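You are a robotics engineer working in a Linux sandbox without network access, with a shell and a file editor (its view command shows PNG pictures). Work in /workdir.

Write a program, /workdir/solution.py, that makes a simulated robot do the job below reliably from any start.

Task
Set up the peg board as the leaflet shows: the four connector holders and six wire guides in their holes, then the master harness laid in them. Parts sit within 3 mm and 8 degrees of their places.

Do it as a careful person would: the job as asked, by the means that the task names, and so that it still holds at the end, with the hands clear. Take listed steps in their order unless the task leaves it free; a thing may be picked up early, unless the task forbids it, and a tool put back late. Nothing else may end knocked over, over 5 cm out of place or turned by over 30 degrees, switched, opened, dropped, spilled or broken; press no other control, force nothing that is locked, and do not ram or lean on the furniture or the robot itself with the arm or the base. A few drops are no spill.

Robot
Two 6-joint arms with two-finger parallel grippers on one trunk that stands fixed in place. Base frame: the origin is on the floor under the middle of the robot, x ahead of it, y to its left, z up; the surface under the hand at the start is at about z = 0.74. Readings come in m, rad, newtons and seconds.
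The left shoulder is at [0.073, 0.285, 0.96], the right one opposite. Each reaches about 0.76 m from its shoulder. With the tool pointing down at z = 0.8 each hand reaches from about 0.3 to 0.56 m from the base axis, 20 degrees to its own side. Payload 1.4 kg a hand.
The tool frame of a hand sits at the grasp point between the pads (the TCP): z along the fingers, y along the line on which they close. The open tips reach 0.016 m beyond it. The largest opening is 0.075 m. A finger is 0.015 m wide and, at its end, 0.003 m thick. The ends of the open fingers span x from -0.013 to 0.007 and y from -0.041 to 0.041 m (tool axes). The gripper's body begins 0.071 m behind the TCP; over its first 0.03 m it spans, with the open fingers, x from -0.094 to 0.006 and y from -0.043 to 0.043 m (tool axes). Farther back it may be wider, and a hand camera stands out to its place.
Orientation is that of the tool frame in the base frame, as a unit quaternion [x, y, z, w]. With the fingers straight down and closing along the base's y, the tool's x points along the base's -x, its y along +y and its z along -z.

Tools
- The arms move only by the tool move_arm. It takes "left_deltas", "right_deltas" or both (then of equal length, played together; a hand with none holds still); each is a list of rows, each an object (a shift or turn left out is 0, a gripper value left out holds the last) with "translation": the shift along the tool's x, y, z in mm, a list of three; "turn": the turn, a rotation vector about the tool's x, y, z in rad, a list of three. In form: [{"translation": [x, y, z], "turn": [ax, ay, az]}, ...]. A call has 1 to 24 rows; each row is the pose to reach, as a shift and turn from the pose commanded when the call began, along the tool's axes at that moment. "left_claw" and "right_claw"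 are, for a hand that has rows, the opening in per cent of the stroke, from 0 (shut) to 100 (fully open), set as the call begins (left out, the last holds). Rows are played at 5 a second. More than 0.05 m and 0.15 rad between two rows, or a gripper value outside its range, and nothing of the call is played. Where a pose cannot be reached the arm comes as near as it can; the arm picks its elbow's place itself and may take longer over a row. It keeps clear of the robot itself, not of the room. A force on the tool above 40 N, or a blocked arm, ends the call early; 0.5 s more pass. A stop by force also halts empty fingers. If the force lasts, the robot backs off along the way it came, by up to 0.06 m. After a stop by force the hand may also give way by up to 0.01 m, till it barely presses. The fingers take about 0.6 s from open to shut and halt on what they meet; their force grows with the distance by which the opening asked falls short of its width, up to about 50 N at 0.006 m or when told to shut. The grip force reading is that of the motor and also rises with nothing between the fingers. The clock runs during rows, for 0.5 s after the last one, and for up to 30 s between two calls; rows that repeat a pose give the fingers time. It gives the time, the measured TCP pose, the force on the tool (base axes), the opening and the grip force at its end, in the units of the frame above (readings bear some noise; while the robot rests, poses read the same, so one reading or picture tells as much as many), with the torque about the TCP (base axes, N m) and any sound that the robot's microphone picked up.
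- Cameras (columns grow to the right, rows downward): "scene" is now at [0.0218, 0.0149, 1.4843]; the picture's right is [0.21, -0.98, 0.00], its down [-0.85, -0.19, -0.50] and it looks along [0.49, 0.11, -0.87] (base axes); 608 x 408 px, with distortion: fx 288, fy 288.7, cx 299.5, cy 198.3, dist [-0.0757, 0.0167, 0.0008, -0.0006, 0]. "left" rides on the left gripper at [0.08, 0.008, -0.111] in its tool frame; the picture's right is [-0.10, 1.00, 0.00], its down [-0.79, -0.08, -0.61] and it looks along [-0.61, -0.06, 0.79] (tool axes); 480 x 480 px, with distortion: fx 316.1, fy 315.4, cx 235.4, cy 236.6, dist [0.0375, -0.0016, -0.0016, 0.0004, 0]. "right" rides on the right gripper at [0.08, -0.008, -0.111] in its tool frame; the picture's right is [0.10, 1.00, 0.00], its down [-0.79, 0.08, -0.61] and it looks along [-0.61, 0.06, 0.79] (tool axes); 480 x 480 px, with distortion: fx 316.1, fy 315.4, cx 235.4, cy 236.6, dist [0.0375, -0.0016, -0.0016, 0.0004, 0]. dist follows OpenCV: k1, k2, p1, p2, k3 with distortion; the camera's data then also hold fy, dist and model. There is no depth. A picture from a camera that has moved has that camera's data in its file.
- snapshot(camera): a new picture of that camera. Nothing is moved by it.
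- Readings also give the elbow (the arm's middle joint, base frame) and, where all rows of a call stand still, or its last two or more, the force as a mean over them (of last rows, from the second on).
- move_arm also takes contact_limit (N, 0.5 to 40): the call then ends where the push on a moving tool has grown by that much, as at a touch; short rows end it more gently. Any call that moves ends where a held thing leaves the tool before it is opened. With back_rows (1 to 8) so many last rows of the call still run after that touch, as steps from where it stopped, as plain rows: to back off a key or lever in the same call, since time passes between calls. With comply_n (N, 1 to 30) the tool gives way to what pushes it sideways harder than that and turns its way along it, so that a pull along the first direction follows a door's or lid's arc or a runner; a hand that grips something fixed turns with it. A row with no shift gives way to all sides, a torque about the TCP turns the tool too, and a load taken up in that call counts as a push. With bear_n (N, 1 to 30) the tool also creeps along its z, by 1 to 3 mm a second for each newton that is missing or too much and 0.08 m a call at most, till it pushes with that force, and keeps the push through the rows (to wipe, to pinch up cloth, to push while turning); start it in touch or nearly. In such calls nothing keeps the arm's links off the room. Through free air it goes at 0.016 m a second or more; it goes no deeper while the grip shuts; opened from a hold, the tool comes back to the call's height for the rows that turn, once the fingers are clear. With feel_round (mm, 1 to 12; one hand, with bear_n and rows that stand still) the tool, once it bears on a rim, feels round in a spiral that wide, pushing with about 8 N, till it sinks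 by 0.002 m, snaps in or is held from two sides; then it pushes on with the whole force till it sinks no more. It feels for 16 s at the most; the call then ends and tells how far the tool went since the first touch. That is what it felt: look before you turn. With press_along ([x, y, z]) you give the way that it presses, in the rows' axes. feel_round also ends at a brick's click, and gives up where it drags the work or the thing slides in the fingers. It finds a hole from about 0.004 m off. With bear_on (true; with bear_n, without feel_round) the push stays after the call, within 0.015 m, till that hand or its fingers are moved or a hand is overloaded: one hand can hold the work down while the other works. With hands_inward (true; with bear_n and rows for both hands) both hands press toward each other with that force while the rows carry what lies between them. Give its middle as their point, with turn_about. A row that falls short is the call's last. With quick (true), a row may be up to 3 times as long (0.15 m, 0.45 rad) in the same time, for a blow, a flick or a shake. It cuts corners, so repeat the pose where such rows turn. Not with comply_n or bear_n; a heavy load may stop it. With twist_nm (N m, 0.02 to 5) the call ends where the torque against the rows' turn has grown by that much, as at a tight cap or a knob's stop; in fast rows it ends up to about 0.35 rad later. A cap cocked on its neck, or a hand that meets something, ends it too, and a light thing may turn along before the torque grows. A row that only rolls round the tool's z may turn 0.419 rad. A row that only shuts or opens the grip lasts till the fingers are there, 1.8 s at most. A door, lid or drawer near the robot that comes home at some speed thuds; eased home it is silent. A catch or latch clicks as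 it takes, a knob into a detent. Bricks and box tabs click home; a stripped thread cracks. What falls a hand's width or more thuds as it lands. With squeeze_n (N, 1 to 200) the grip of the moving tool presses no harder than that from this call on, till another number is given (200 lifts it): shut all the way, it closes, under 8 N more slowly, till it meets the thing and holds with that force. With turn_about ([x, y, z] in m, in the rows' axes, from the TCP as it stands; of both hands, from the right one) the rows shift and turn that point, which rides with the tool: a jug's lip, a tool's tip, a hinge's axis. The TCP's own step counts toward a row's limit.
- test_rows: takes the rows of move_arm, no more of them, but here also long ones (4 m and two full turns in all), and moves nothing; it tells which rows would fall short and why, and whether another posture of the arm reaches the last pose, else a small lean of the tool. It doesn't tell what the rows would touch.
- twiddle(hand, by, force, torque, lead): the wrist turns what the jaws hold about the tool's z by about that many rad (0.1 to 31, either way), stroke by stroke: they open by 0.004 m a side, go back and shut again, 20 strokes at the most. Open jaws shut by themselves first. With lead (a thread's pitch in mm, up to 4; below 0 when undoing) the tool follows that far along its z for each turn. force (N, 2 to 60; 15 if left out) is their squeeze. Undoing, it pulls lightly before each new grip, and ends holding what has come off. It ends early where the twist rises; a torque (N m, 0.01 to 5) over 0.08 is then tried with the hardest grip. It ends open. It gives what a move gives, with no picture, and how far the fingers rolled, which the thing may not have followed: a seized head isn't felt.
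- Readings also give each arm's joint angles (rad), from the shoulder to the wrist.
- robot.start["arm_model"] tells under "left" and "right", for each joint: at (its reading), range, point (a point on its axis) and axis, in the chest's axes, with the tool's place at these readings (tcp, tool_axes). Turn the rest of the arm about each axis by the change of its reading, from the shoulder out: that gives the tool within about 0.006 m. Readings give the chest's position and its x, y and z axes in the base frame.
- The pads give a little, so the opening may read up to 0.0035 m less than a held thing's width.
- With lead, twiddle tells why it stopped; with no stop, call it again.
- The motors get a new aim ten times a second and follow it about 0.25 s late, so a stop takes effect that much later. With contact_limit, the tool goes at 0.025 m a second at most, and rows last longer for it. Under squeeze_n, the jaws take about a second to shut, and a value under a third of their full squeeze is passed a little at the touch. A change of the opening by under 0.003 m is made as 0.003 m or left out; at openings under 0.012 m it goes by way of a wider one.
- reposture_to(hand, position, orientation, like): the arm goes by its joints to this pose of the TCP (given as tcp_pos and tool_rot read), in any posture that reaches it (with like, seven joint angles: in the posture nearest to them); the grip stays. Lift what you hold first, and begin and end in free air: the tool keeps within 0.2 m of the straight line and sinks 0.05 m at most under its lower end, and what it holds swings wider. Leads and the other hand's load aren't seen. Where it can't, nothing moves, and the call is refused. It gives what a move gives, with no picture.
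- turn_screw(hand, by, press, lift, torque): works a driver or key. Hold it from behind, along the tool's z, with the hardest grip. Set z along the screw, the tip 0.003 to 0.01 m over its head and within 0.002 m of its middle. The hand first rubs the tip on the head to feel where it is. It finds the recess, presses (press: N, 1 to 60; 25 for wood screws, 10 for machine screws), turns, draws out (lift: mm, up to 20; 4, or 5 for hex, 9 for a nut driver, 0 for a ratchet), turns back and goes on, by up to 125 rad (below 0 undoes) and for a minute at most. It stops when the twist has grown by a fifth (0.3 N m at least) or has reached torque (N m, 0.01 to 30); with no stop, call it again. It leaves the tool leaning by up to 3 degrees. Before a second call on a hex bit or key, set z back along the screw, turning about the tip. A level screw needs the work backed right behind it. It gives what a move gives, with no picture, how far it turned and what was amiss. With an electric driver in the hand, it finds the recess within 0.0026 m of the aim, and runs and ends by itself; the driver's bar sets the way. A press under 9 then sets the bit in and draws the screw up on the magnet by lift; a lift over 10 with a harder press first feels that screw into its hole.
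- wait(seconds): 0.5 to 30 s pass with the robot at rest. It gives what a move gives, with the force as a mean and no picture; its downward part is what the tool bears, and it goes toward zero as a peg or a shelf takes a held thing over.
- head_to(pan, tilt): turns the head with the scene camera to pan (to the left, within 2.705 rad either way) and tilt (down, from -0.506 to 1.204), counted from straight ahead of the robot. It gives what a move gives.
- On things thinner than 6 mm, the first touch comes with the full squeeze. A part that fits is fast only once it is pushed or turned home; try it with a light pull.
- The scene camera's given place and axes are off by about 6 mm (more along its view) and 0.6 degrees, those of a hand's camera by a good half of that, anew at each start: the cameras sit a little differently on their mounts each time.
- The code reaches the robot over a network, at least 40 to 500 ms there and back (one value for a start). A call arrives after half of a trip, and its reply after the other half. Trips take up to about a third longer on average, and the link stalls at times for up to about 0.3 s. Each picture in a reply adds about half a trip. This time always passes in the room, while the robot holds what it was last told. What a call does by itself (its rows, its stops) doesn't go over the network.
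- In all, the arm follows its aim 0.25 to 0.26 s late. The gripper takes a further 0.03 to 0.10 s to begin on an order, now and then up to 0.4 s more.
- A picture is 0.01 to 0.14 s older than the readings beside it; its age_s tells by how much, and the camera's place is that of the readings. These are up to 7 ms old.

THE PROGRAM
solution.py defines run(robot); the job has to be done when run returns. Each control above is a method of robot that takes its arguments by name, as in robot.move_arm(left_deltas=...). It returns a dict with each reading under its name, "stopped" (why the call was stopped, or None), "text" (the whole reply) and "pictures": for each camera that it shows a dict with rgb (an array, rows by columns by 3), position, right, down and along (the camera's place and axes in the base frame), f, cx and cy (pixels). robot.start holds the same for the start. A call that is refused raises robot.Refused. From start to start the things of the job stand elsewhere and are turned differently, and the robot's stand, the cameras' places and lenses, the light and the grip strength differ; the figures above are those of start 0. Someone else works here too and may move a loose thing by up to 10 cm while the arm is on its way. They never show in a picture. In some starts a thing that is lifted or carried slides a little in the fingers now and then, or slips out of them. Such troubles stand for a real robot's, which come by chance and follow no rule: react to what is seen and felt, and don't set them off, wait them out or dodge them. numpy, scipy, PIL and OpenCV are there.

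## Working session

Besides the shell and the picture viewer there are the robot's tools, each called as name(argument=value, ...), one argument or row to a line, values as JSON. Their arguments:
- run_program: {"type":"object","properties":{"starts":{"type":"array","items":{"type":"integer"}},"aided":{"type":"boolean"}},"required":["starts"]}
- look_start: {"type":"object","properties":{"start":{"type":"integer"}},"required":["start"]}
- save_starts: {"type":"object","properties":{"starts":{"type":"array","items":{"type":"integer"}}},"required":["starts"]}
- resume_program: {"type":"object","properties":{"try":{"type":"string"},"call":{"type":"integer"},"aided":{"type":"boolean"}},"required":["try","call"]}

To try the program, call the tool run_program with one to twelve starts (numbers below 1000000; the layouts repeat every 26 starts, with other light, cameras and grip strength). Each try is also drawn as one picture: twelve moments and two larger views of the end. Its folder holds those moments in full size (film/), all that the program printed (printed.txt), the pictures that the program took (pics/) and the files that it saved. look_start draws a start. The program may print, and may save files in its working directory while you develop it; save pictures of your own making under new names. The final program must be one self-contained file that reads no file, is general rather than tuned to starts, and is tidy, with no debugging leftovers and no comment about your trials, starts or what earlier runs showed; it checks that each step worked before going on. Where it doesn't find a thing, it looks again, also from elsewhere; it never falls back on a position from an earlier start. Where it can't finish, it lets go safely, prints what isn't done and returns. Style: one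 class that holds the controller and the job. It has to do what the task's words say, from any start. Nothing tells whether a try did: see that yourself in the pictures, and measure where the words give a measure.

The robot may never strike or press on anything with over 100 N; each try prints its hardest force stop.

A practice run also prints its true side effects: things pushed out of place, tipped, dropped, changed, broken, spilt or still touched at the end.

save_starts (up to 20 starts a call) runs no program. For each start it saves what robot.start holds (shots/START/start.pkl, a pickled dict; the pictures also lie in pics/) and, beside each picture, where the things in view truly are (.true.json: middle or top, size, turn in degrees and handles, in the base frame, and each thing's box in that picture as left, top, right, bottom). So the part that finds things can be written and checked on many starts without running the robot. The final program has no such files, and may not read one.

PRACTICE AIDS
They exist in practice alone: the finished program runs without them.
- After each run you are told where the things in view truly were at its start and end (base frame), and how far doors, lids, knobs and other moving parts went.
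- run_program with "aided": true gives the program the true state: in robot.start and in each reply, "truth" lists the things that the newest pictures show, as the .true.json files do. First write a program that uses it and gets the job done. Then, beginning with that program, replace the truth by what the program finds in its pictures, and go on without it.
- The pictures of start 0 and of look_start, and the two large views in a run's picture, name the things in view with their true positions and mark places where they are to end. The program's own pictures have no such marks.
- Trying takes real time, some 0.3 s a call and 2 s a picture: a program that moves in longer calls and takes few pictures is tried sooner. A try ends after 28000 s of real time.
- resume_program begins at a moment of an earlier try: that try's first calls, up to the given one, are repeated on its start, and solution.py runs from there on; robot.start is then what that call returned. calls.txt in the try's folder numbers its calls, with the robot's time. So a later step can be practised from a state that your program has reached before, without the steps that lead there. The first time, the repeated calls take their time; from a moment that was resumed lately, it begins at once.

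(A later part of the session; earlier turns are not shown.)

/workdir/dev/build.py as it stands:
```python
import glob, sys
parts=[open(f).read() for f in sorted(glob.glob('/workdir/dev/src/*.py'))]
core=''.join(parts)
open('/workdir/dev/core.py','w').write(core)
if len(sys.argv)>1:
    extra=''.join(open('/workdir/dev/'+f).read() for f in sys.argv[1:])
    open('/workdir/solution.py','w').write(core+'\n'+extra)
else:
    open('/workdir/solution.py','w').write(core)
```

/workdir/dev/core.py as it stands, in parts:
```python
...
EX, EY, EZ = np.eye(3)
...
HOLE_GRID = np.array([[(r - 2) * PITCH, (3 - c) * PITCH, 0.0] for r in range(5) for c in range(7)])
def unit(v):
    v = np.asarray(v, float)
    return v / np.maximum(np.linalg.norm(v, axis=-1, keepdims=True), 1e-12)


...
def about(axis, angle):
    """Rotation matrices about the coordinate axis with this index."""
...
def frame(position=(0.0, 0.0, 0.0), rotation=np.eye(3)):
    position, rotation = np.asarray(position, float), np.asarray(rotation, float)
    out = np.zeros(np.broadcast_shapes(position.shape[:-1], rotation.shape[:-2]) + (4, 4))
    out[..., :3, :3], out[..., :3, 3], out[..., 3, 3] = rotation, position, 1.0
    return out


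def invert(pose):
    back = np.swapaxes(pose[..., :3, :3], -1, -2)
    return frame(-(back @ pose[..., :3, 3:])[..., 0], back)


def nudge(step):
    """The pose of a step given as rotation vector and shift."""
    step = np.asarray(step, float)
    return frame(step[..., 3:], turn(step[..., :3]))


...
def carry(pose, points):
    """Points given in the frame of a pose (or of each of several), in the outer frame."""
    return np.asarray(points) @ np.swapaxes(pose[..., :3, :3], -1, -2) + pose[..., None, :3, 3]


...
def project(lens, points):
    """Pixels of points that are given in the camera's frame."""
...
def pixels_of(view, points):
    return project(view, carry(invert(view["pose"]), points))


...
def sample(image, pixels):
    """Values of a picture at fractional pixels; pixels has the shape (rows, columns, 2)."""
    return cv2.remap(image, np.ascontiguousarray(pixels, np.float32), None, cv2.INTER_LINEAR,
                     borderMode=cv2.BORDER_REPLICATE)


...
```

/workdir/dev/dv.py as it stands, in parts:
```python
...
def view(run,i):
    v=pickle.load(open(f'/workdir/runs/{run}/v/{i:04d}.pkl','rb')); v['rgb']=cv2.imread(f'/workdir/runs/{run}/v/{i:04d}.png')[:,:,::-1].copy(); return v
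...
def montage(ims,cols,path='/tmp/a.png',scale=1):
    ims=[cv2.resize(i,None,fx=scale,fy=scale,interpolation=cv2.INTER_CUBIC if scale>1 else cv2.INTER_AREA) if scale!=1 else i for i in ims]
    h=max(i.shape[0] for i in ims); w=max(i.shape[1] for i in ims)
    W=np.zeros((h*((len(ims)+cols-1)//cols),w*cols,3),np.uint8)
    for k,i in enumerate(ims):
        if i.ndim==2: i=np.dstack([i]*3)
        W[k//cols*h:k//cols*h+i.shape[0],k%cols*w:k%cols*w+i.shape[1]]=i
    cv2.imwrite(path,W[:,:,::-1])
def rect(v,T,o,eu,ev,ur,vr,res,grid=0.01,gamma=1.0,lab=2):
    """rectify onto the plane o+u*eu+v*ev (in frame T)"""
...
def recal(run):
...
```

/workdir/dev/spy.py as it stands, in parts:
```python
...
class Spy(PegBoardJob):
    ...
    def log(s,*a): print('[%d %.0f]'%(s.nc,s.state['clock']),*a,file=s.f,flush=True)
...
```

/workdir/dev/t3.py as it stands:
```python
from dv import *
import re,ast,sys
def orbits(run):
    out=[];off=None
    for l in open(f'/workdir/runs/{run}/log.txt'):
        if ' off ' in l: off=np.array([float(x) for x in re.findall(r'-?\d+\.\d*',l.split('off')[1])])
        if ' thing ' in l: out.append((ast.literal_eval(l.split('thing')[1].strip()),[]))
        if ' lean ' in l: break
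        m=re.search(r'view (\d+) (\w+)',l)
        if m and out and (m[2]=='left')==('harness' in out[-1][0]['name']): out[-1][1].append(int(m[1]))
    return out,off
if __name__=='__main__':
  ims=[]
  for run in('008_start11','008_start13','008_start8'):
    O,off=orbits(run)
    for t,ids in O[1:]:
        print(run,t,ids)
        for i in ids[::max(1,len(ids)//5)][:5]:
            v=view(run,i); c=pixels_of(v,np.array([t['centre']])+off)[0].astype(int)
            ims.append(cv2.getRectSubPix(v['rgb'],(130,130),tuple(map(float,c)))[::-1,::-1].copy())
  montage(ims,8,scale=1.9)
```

View /tmp/a.png

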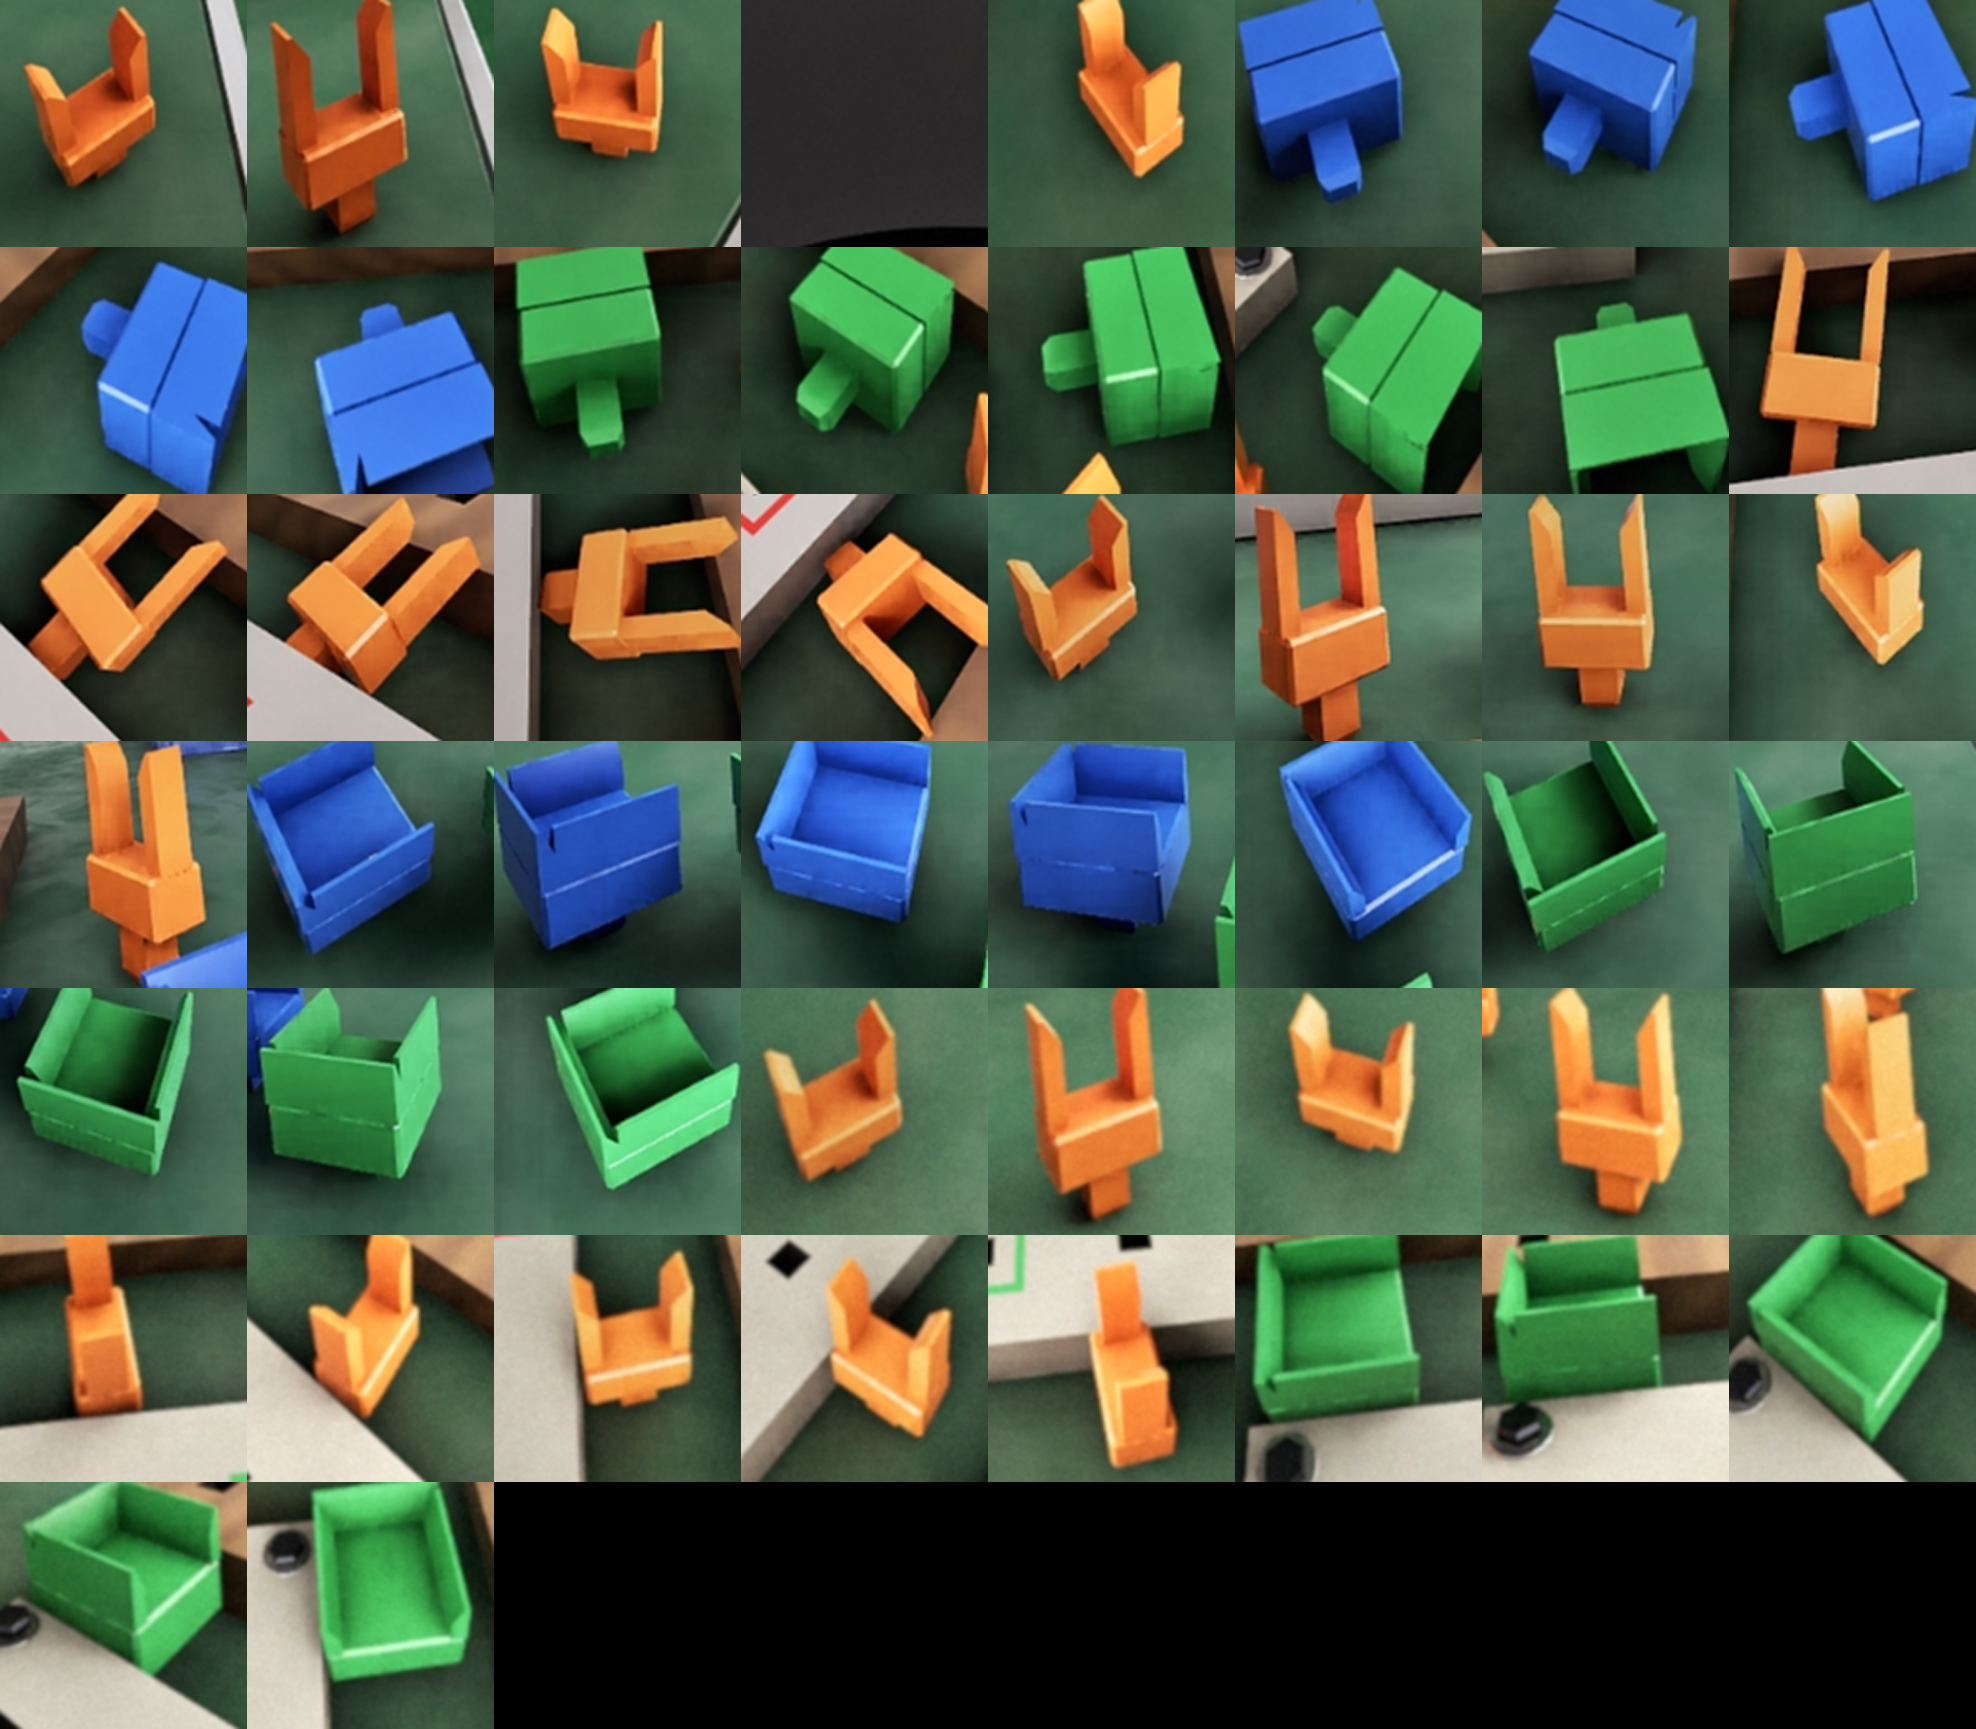

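```bash
cd /workdir/dev; cat > t4.py <<'EOF'
from t3 import *
run='008_start13'; j,V=recal(run); O,off=orbits(run)
B=j.board; B0=frame(B[:3,3]-off); W=B@invert(B0)
def best(ids,T,d):
    sc=[unit(V[i]['pose'][:3,3]-T[:3,3])@(T[:3,:3]@d) for i in ids]; return V[ids[int(np.argmax(sc))]],max(sc)
ims=[]
t,ids=O[2]; T=W@frame(np.array(t['centre'])-[0,0,0.028],about(2,np.radians(t['yaw'])))
for d,eu,o in((EX,EY,0.008),(-EX,EY,0.008),(EY,EX,0.005),(-EY,EX,0.005)):
    v,s=best(ids,T,d); print(v['id'],s)
    if s>0.6: ims.append(rect(v,T,d*o,eu,EZ,(-.025,.025),(-.006,.064),0.0001,grid=0.002,lab=2)[::1])
t,ids=O[3]; T=W@frame(np.array(t['centre'])-[0,0,0.021],about(2,np.radians(t['yaw'])))
for d,eu,o in((EX,EY,0.017),(-EX,EY,0.017),(EY,EX,0.016),(-EY,EX,0.016)):
    v,s=best(ids,T,d); print(v['id'],s,d)
    if s>0.6: ims.append(rect(v,T,d*o,eu,EZ,(-.025,.025),(-.006,.064),0.0001,grid=0.002,lab=2))
montage(ims,3)
EOF
python3 t4.py
```

```text
50 0.29778911544543446
43 0.8603836838599128
40 0.46092559316559023
49 0.8652088522877229
58 0.7205016881858687 [1. 0. 0.]
52 0.2981957919487464 [-1. -0. -0.]
59 0.3391496260410808 [0. 1. 0.]
54 0.7216182240881623 [-0. -1. -0.]
```

View /tmp/a.png

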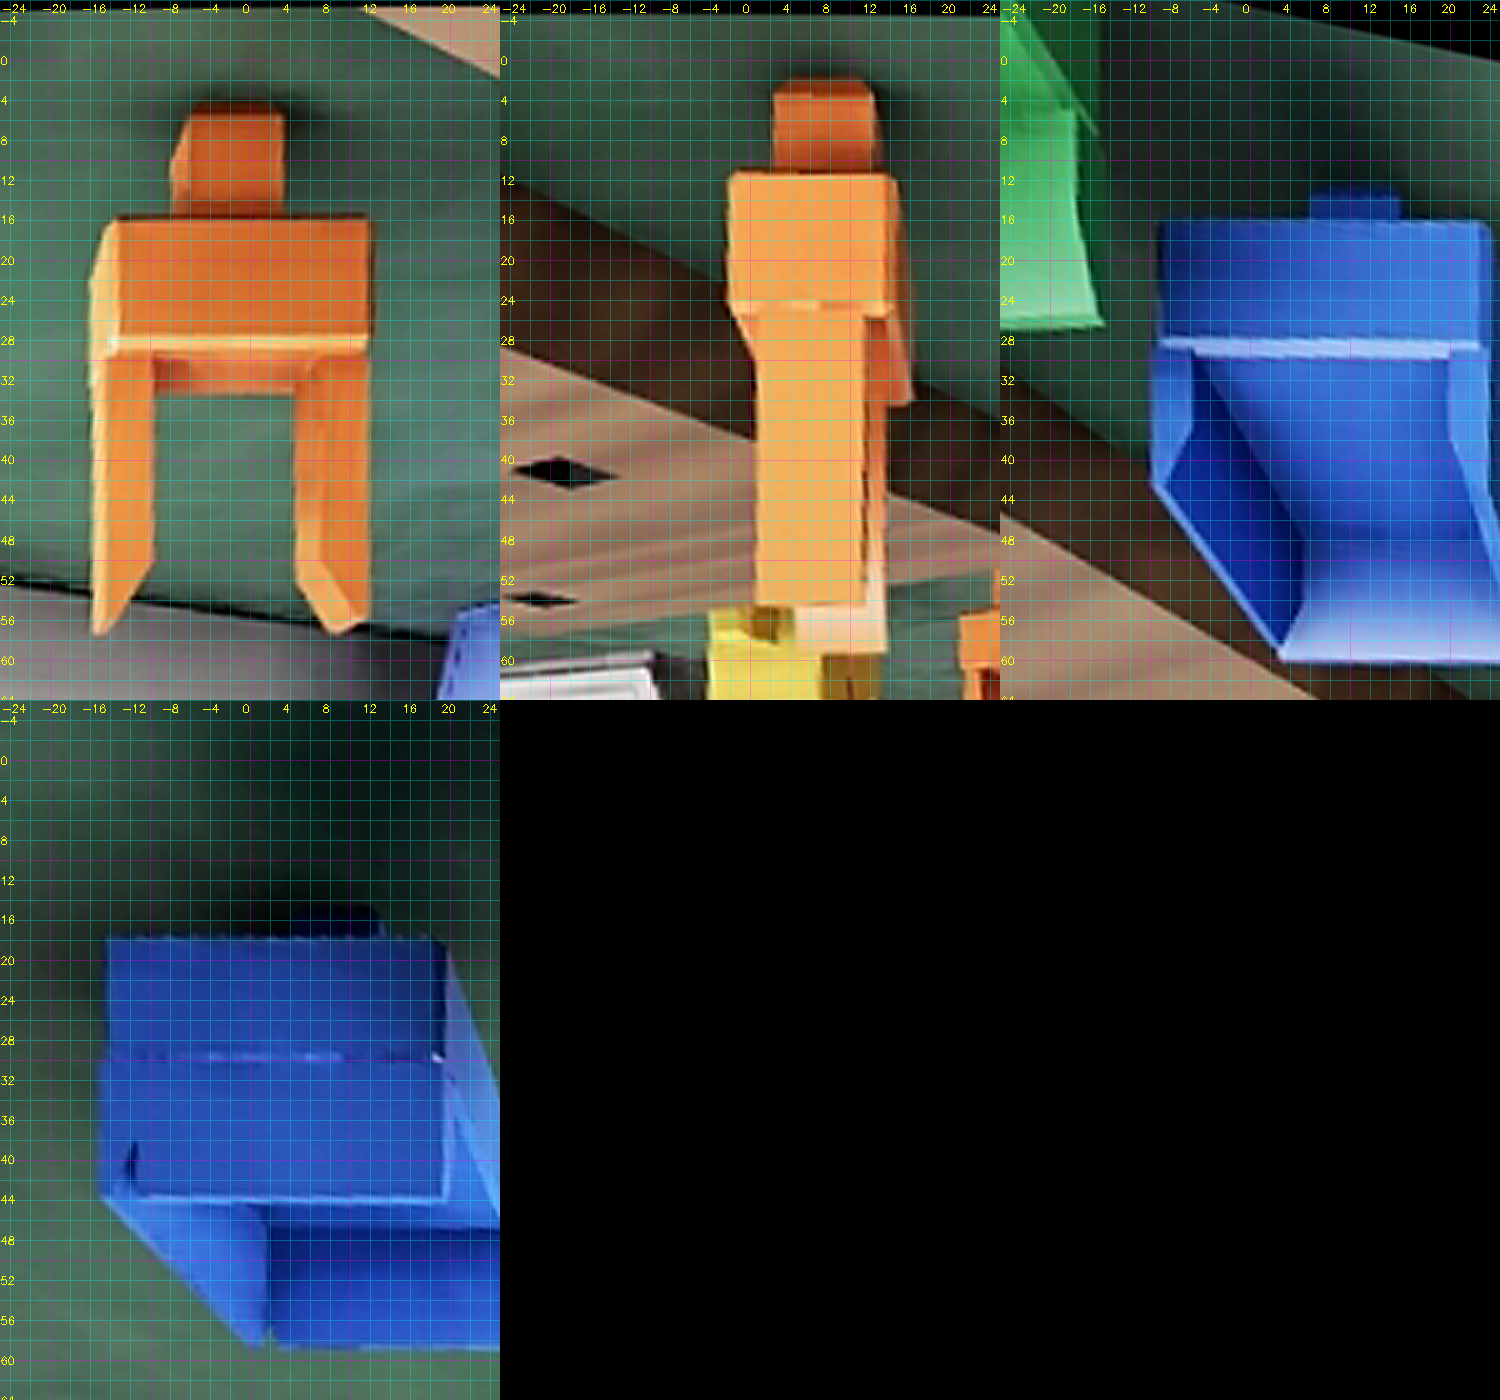

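```bash
cd /workdir/dev; python3 -c "
from t3 import *
ims=[]
for run in('008_start11','008_start13','008_start8'):
    O,off=orbits(run); ids=O[0][1]; print(O[0])
    ims+=[view(run,i)['rgb'][::-1,::-1] for i in ids[::2][:4]]
montage(ims,4)
"; cp /workdir/start0/pics/000_scene.png /tmp/b.png
```

```text
({'name': 'master harness', 'centre': [0.419, 0.344, 0.748], 'size': [0.326, 0.223, 0.016], 'yaw': 113.0, 'tilt': 0, 'foot_top_z': [0.74, 0.756]}, [13, 14, 15, 16, 17, 18, 19, 20])
({'name': 'master harness', 'centre': [0.447, 0.27, 0.748], 'size': [0.326, 0.223, 0.016], 'yaw': 179.0, 'tilt': 0, 'foot_top_z': [0.74, 0.756]}, [12, 13, 14, 15, 16, 17, 18])
({'name': 'master harness', 'centre': [0.422, 0.218, 0.748], 'size': [0.326, 0.223, 0.016], 'yaw': -40.0, 'tilt': 0, 'foot_top_z': [0.74, 0.756]}, [8, 9, 10, 11, 12, 13, 14, 15, 16])
```

View /tmp/a.png

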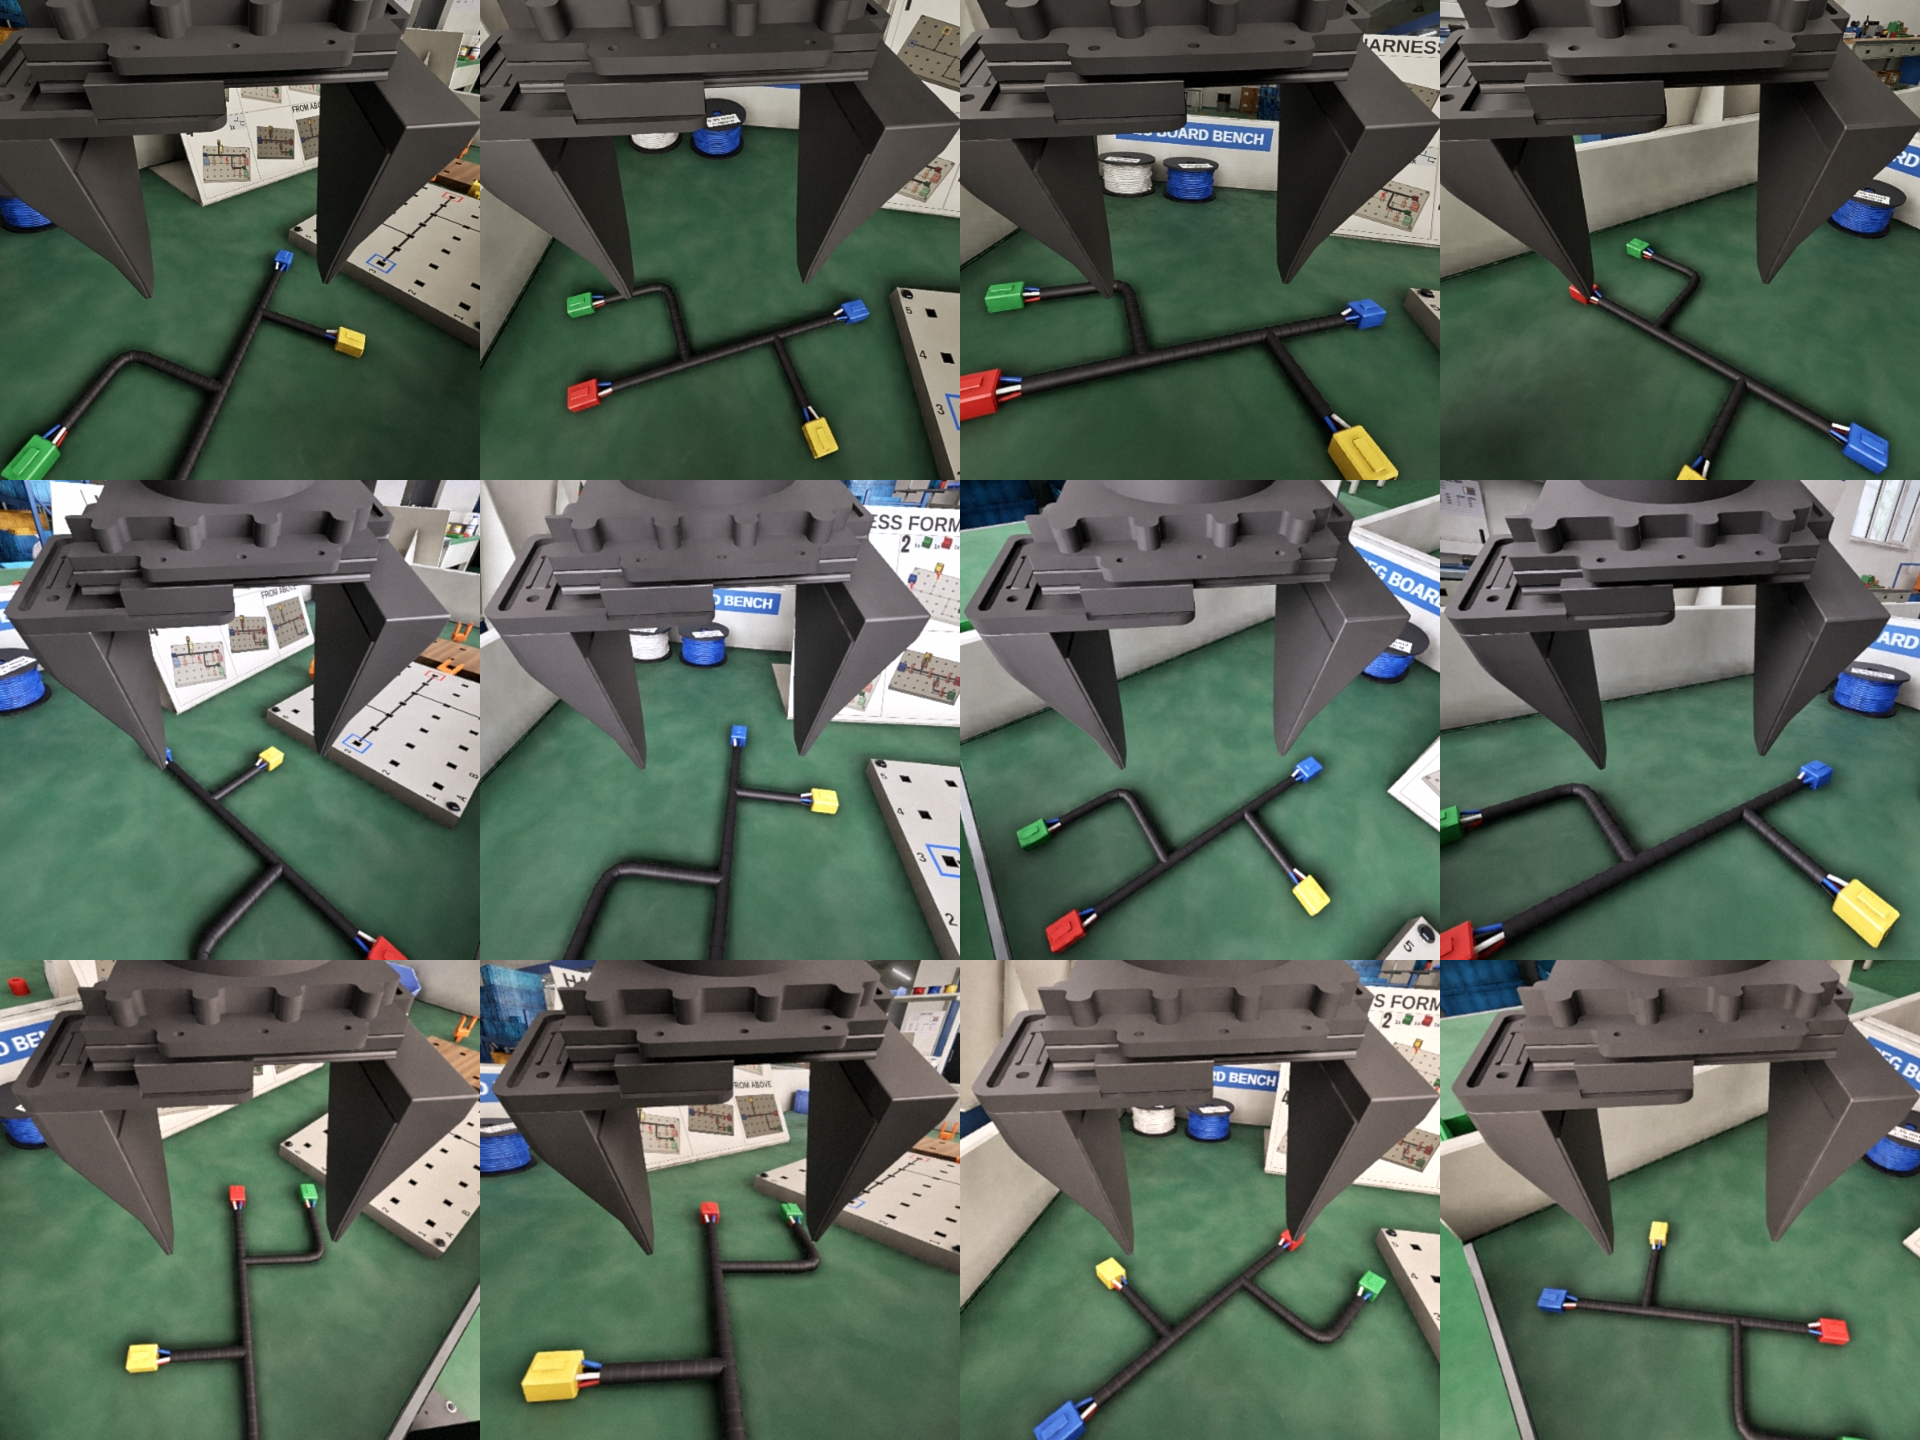

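```bash
cd /workdir/dev; cat > src/10_shapes.py <<'EOF'
def box(x, y, z):
    return np.array(list(itertools.product(x, y, z)), float)


def bevelled(x, y, z, bevel):
    outer = np.array([x, y, z], float)
    inner = outer + [bevel, -bevel]
    return np.vstack([box(*np.where(np.arange(3)[:, None] == i, outer, inner)) for i in range(3)])


def wall(span, outside, thickness, top, chamfer):
    """A wall along x on a part's body, with its inner top edge chamfered."""
    profile = [(0, BODY), (thickness, BODY), (thickness, top - chamfer), (0.001, top), (0, top)]
    return np.array([[x, outside - inward, z] for x in span for inward, z in profile])


class_free_marker = None


def solid(pieces):
    """A shape made of convex pieces: their corners and face planes, and points along their edges."""
    planes, edges = np.tile([0.0, 0.0, 0.0, -1.0], (len(pieces), 30, 1)), []
    for index, corners in enumerate(pieces):
        hull = ConvexHull(corners)
        faces = hull.equations[np.unique(hull.equations.round(5), axis=0, return_index=True)[1]]
        planes[index, :len(faces)] = faces
        for i, j in ((i, j) for i, row in enumerate(hull.neighbors) for j in row if j > i):
            first, second = hull.equations[[i, j], :3]
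            if first @ second < 0.9999:
                a, b = corners[np.intersect1d(hull.simplices[i], hull.simplices[j])]
                count = int(np.linalg.norm(b - a) / 0.0015)
                edges += [[a + (b - a) * (k + 0.5) / count, unit(b - a), first, second] for k in range(count)]
    return {"pieces": pieces, "planes": planes, "edges": np.array(edges), "corners": np.vstack(pieces)}


def ray_hits(shape, points, directions):
    """How far ahead of each point its line last leaves the shape; minus infinity where it misses."""
    normals, offsets = shape["planes"][..., :3], shape["planes"][..., 3:]
    height, slope = normals @ points.T + offsets + 5e-5, normals @ directions.T
    reach = -height / np.where(np.abs(slope) < 1e-9, 1e-9, slope)
    enter, leave = np.where(slope <= -1e-9, reach, -9.0).max(1), np.where(slope > -1e-9, reach, 9.0).min(1)
    return np.where(leave > enter, leave, -np.inf).max(0)


def visible_edges(shape, eye, outline):
    """Edge points that are seen from eye, in the shape's frame, and the way across each edge; or its outline alone."""
    points, tangents, first, second = np.moveaxis(shape["edges"], 1, 0)
    sight = unit(eye - points)
    facing = (first * sight).sum(1) > 0, (second * sight).sum(1) > 0
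    keep = facing[0] ^ facing[1] if outline else facing[0] | facing[1]
    points, sight, across = points[keep], sight[keep], unit(np.cross(tangents, sight))[keep]
    across *= np.sign((across * (first + second)[keep]).sum(1) + 1e-9)[:, None]
    if outline:
        keep = np.isinf(ray_hits(shape, points + 0.0005 * across, sight))
    else:
        keep = ray_hits(shape, points, sight) < 0.001
    return points[keep], across[keep]


# The parts: the origin is under the middle of the body, the peg points along -z, the wire runs along x.
BODY = 0.012
PEG_LENGTH = 0.016


EOF
sed -i '/class_free_marker/,+2d' src/10_shapes.py; python3 build.py
cat > t5.py <<'EOF'
from t3 import *
import core
def make(kind,g):
    g=np.array(g)*1e-3
    a,c,ch,L,bev,hx,hy,body,top,th,cham,wx=g[:12]; px=g[12]
    peg=np.vstack([box((-a,a),(-a,a),(0.001,-L+ch)),box((c-a,a-c),(c-a,a-c),(-L,))])+[px,0,0]
    core.BODY=body
    b=bevelled((-hx,hx),(-hy,hy),(0,body),bev)
    if kind=='g': w=wall((-wx,wx),hy,th,top,cham); P=[peg,b,w,w*[1,-1,1]]
    else:
        w=wall((-wx,hx),hy,th,top,cham); P=[peg,b,w,w*[1,-1,1],wall((-g[13],g[13]),hx,th,top,cham)@about(2,np.pi/2).T]
    return solid(P)
G={'g':[4.7,1.5,2,16,1,8,14,12,40,5,6,5,0],'h':[4.7,1.5,2,16,1,18,17,12,26,4,5,18,0,17]}
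def logc(v,white):
    im=cv2.GaussianBlur(v['rgb'].astype(np.float32),(0,0),0.6)*(white.mean()/white).astype(np.float32)+8
    return np.log(im[...,0]/im[...,1]),np.log(im[...,2]/im[...,1]),im.max(2)
def cmap(v,col,white):
    u,w,br=logc(v,white)
    m={'orange':[u-0.2,1.05-u,u-w-0.85,(br-90)/200],'yellow':[u+0.15,0.25-u,-0.55-w],'red':[u-0.8,w+0.4],'blue':[w-0.25,-0.2-u],'green':[-0.55-u,-0.48-w]}[col]
    return np.clip(np.min(m,0)/0.12,-1,1).astype(np.float32)
def measure(shape,T,v,m,R):
    eye=carry(invert(T),v['pose'][None,:3,3])[0]; P,A=visible_edges(shape,eye,True)
    C=invert(v['pose'])@T; px=project(v,carry(C,P)); n=unit(project(v,carry(C,P+1e-4*A))-px)
    ok=(px>4).all(1)&(px<475).all(1); P,px,n,A=P[ok],px[ok],n[ok],A[ok]
    if len(P)==0: return P,px,n,np.zeros(0),np.zeros(0),A
    s=np.arange(-R-3,R+3.01,0.5); L=px[:,None]+s[None,:,None]*n[:,None]
    pm=sample(m,L); rgb=sample(v['f32'],L)
    k=np.r_[[1]*6,0,[-1]*6]/12; sc=np.array([np.correlate(r,k) for r in pm]); ss=s[6:-6]
    i=(sc-0.15*np.abs(ss)/R).argmax(1); q=sc[np.arange(len(i)),i]
    gr=np.linalg.norm(rgb[:,2:]-rgb[:,:-2],axis=2); sg=s[1:-1]
    near=np.abs(sg[None]-ss[i][:,None])<=1.5; jx=np.clip((gr*near).argmax(1),2,len(sg)-3)
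    idx=jx[:,None]+np.arange(-2,3); w=np.take_along_axis(gr,idx,1); pk=w[:,2]; w=np.maximum(w-0.5*pk[:,None],0)+1e-6
    d=(w*sg[idx]).sum(1)/w.sum(1)
    return P,px,n,d,(q>0.5)*np.clip(pk/30,0,1),A
def fit(shape,T,vs,ms,Rs):
    for R in Rs:
        H=np.eye(6)*1.0; b=np.zeros(6)
        for v,m in zip(vs,ms):
            P,px,n,d,w,A=measure(shape,T,v,m,R)
            if len(P)==0: continue
            tr=invert(v['pose'])@T@nudge(1e-5*np.eye(6)); J=((project(v,carry(tr,P))-px)*n).sum(2)/1e-5
            w=w/(1+(d/(0.3*R))**2); H+=(J*w)@J.T; b+=(J*w)@d
        T=T@nudge(np.linalg.solve(H,b))
    return T
def overlay(shape,T,v,m,S=5,half=60):
    P,px,n,d,w,A=measure(shape,T,v,m,2); c=np.round(pixels_of(v,carry(T,[[0,0,0.008]]))[0])
    im=cv2.resize(cv2.getRectSubPix(v['rgb'],(2*half+1,)*2,tuple(map(float,c))),None,fx=S,fy=S,interpolation=cv2.INTER_CUBIC)
    f=lambda p:tuple(np.round(((p-c+half+.5)*S-.5)*8).astype(int))
    Pi,_=visible_edges(shape,carry(invert(T),v['pose'][None,:3,3])[0],False)
    for p in pixels_of(v,carry(T,Pi)): cv2.circle(im,f(p),5,(0,0,0),-1,cv2.LINE_AA,3)
    for p,ww in zip(px,w): cv2.circle(im,f(p),10,(255,255,255) if ww>0.3 else (255,0,255),-1,cv2.LINE_AA,3)
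    return im[::-1,::-1].copy()
if __name__=='__main__':
  sets=[]; ims=[]
  for run in('008_start11','008_start13','008_start8'):
    j,V=recal(run); O,off=orbits(run); W=j.board@invert(frame(j.board[:3,3]-off))
    v=[v for v in V[1:] if v['camera']=='right' and v['fixed']][0]; white=np.median(sample(v['rgb'].astype(np.float32),pixels_of(v,carry(j.board,HOLE_GRID[v['found']]+[.018,.018,0]))[None])[0],0)
    for t,ids in O[1:]:
        if not ids: continue
        kind='g' if 'guide' in t['name'] else 'h'; shape=make(kind,G[kind]); vs=[V[i] for i in ids]
        c=carry(W,[t['centre']])[0]
        vs=[v for v in vs if np.abs(pixels_of(v,[c])[0]-[240,90]).max()<50]
        for v in vs: v['f32']=v['rgb'].astype(np.float32)
        best=None
        for col in(['orange'] if kind=='g' else['red','yellow','blue','green']):
            ms=[cmap(v,col,white) for v in vs]
            if np.mean([(cv2.getRectSubPix(m,(40,40),tuple(map(float,pixels_of(v,[c])[0])))>0).mean() for v,m in zip(vs,ms)])<0.25: continue
            Rs=[about(2,np.radians(t['yaw']))] if t['tilt']==0 else [about(2,np.radians(t['yaw']+90*a))@about(1,np.radians(t['tilt']))@about(2,np.pi/2*b) for a in range(4) for b in range(4 if kind=='h' else 2)]
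            for R in Rs:
                T=frame(c,R)@frame([0,0,-0.012 if kind=='g' else -0.005]); T=fit(shape,T,vs,ms,(18,18,12,12,8,5,3,2,2))
                r=[measure(shape,T,v,m,2) for v,m in zip(vs,ms)]; d=np.concatenate([x[3] for x in r]); w=np.concatenate([x[4] for x in r]); sc=(w*(np.abs(d)<1)).mean()
                if best is None or sc>best[0]: best=(sc,T,col,ms,np.median(np.abs(d[w>.5])))
        sc,T,col,ms,md=best; print(run,kind,col,len(vs),'score %.2f md %.2f'%(sc,md),'low',carry(T,shape['corners'])[:,2].min().round(4),'tilt',np.degrees(np.arccos(T[2,2])).round(1),t['tilt'],'yaw',np.degrees(np.arctan2(T[1,0],T[0,0])).round(1),t['yaw'])
        sets.append((kind,T,vs,ms)); ims.append(overlay(shape,T,vs[1],ms[1],4))
  montage(ims,4); pickle.dump(sets,open('/tmp/sets.pkl','wb'))
EOF
python3 t5.py
```

```text
008_start11 g orange 8 score 0.48 md 0.59 low 0.7385 tilt 0.2 0 yaw -60.6 -61.0
008_start11 h blue 5 score 0.37 md 1.18 low 0.7399 tilt 90.5 90 yaw 10.7 13.0
008_start11 h green 5 score 0.61 md 0.29 low 0.7392 tilt 90.3 90 yaw 79.6 -86.0
008_start13 g orange 6 score 0.62 md 0.48 low 0.739 tilt 66.8 66 yaw -92.3 -90.0
008_start13 g orange 13 score 0.40 md 0.84 low 0.7385 tilt 0.4 0 yaw -56.0 -57.0
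008_start13 h blue 9 score 0.47 md 0.86 low 0.7382 tilt 1.3 0 yaw -155.9 -156.0
008_start13 h green 8 score 0.26 md 0.78 low 0.7372 tilt 2.7 0 yaw -69.2 -69.0
008_start8 g orange 5 score 0.29 md 0.89 low 0.7388 tilt 0.6 0 yaw -68.0 -69.0
008_start8 g orange 10 score 0.50 md 0.55 low 0.7386 tilt 0.8 0 yaw 5.7 6.0
008_start8 h green 9 score 0.32 md 0.55 low 0.7375 tilt 1.7 0 yaw -179.3 -178.0
```

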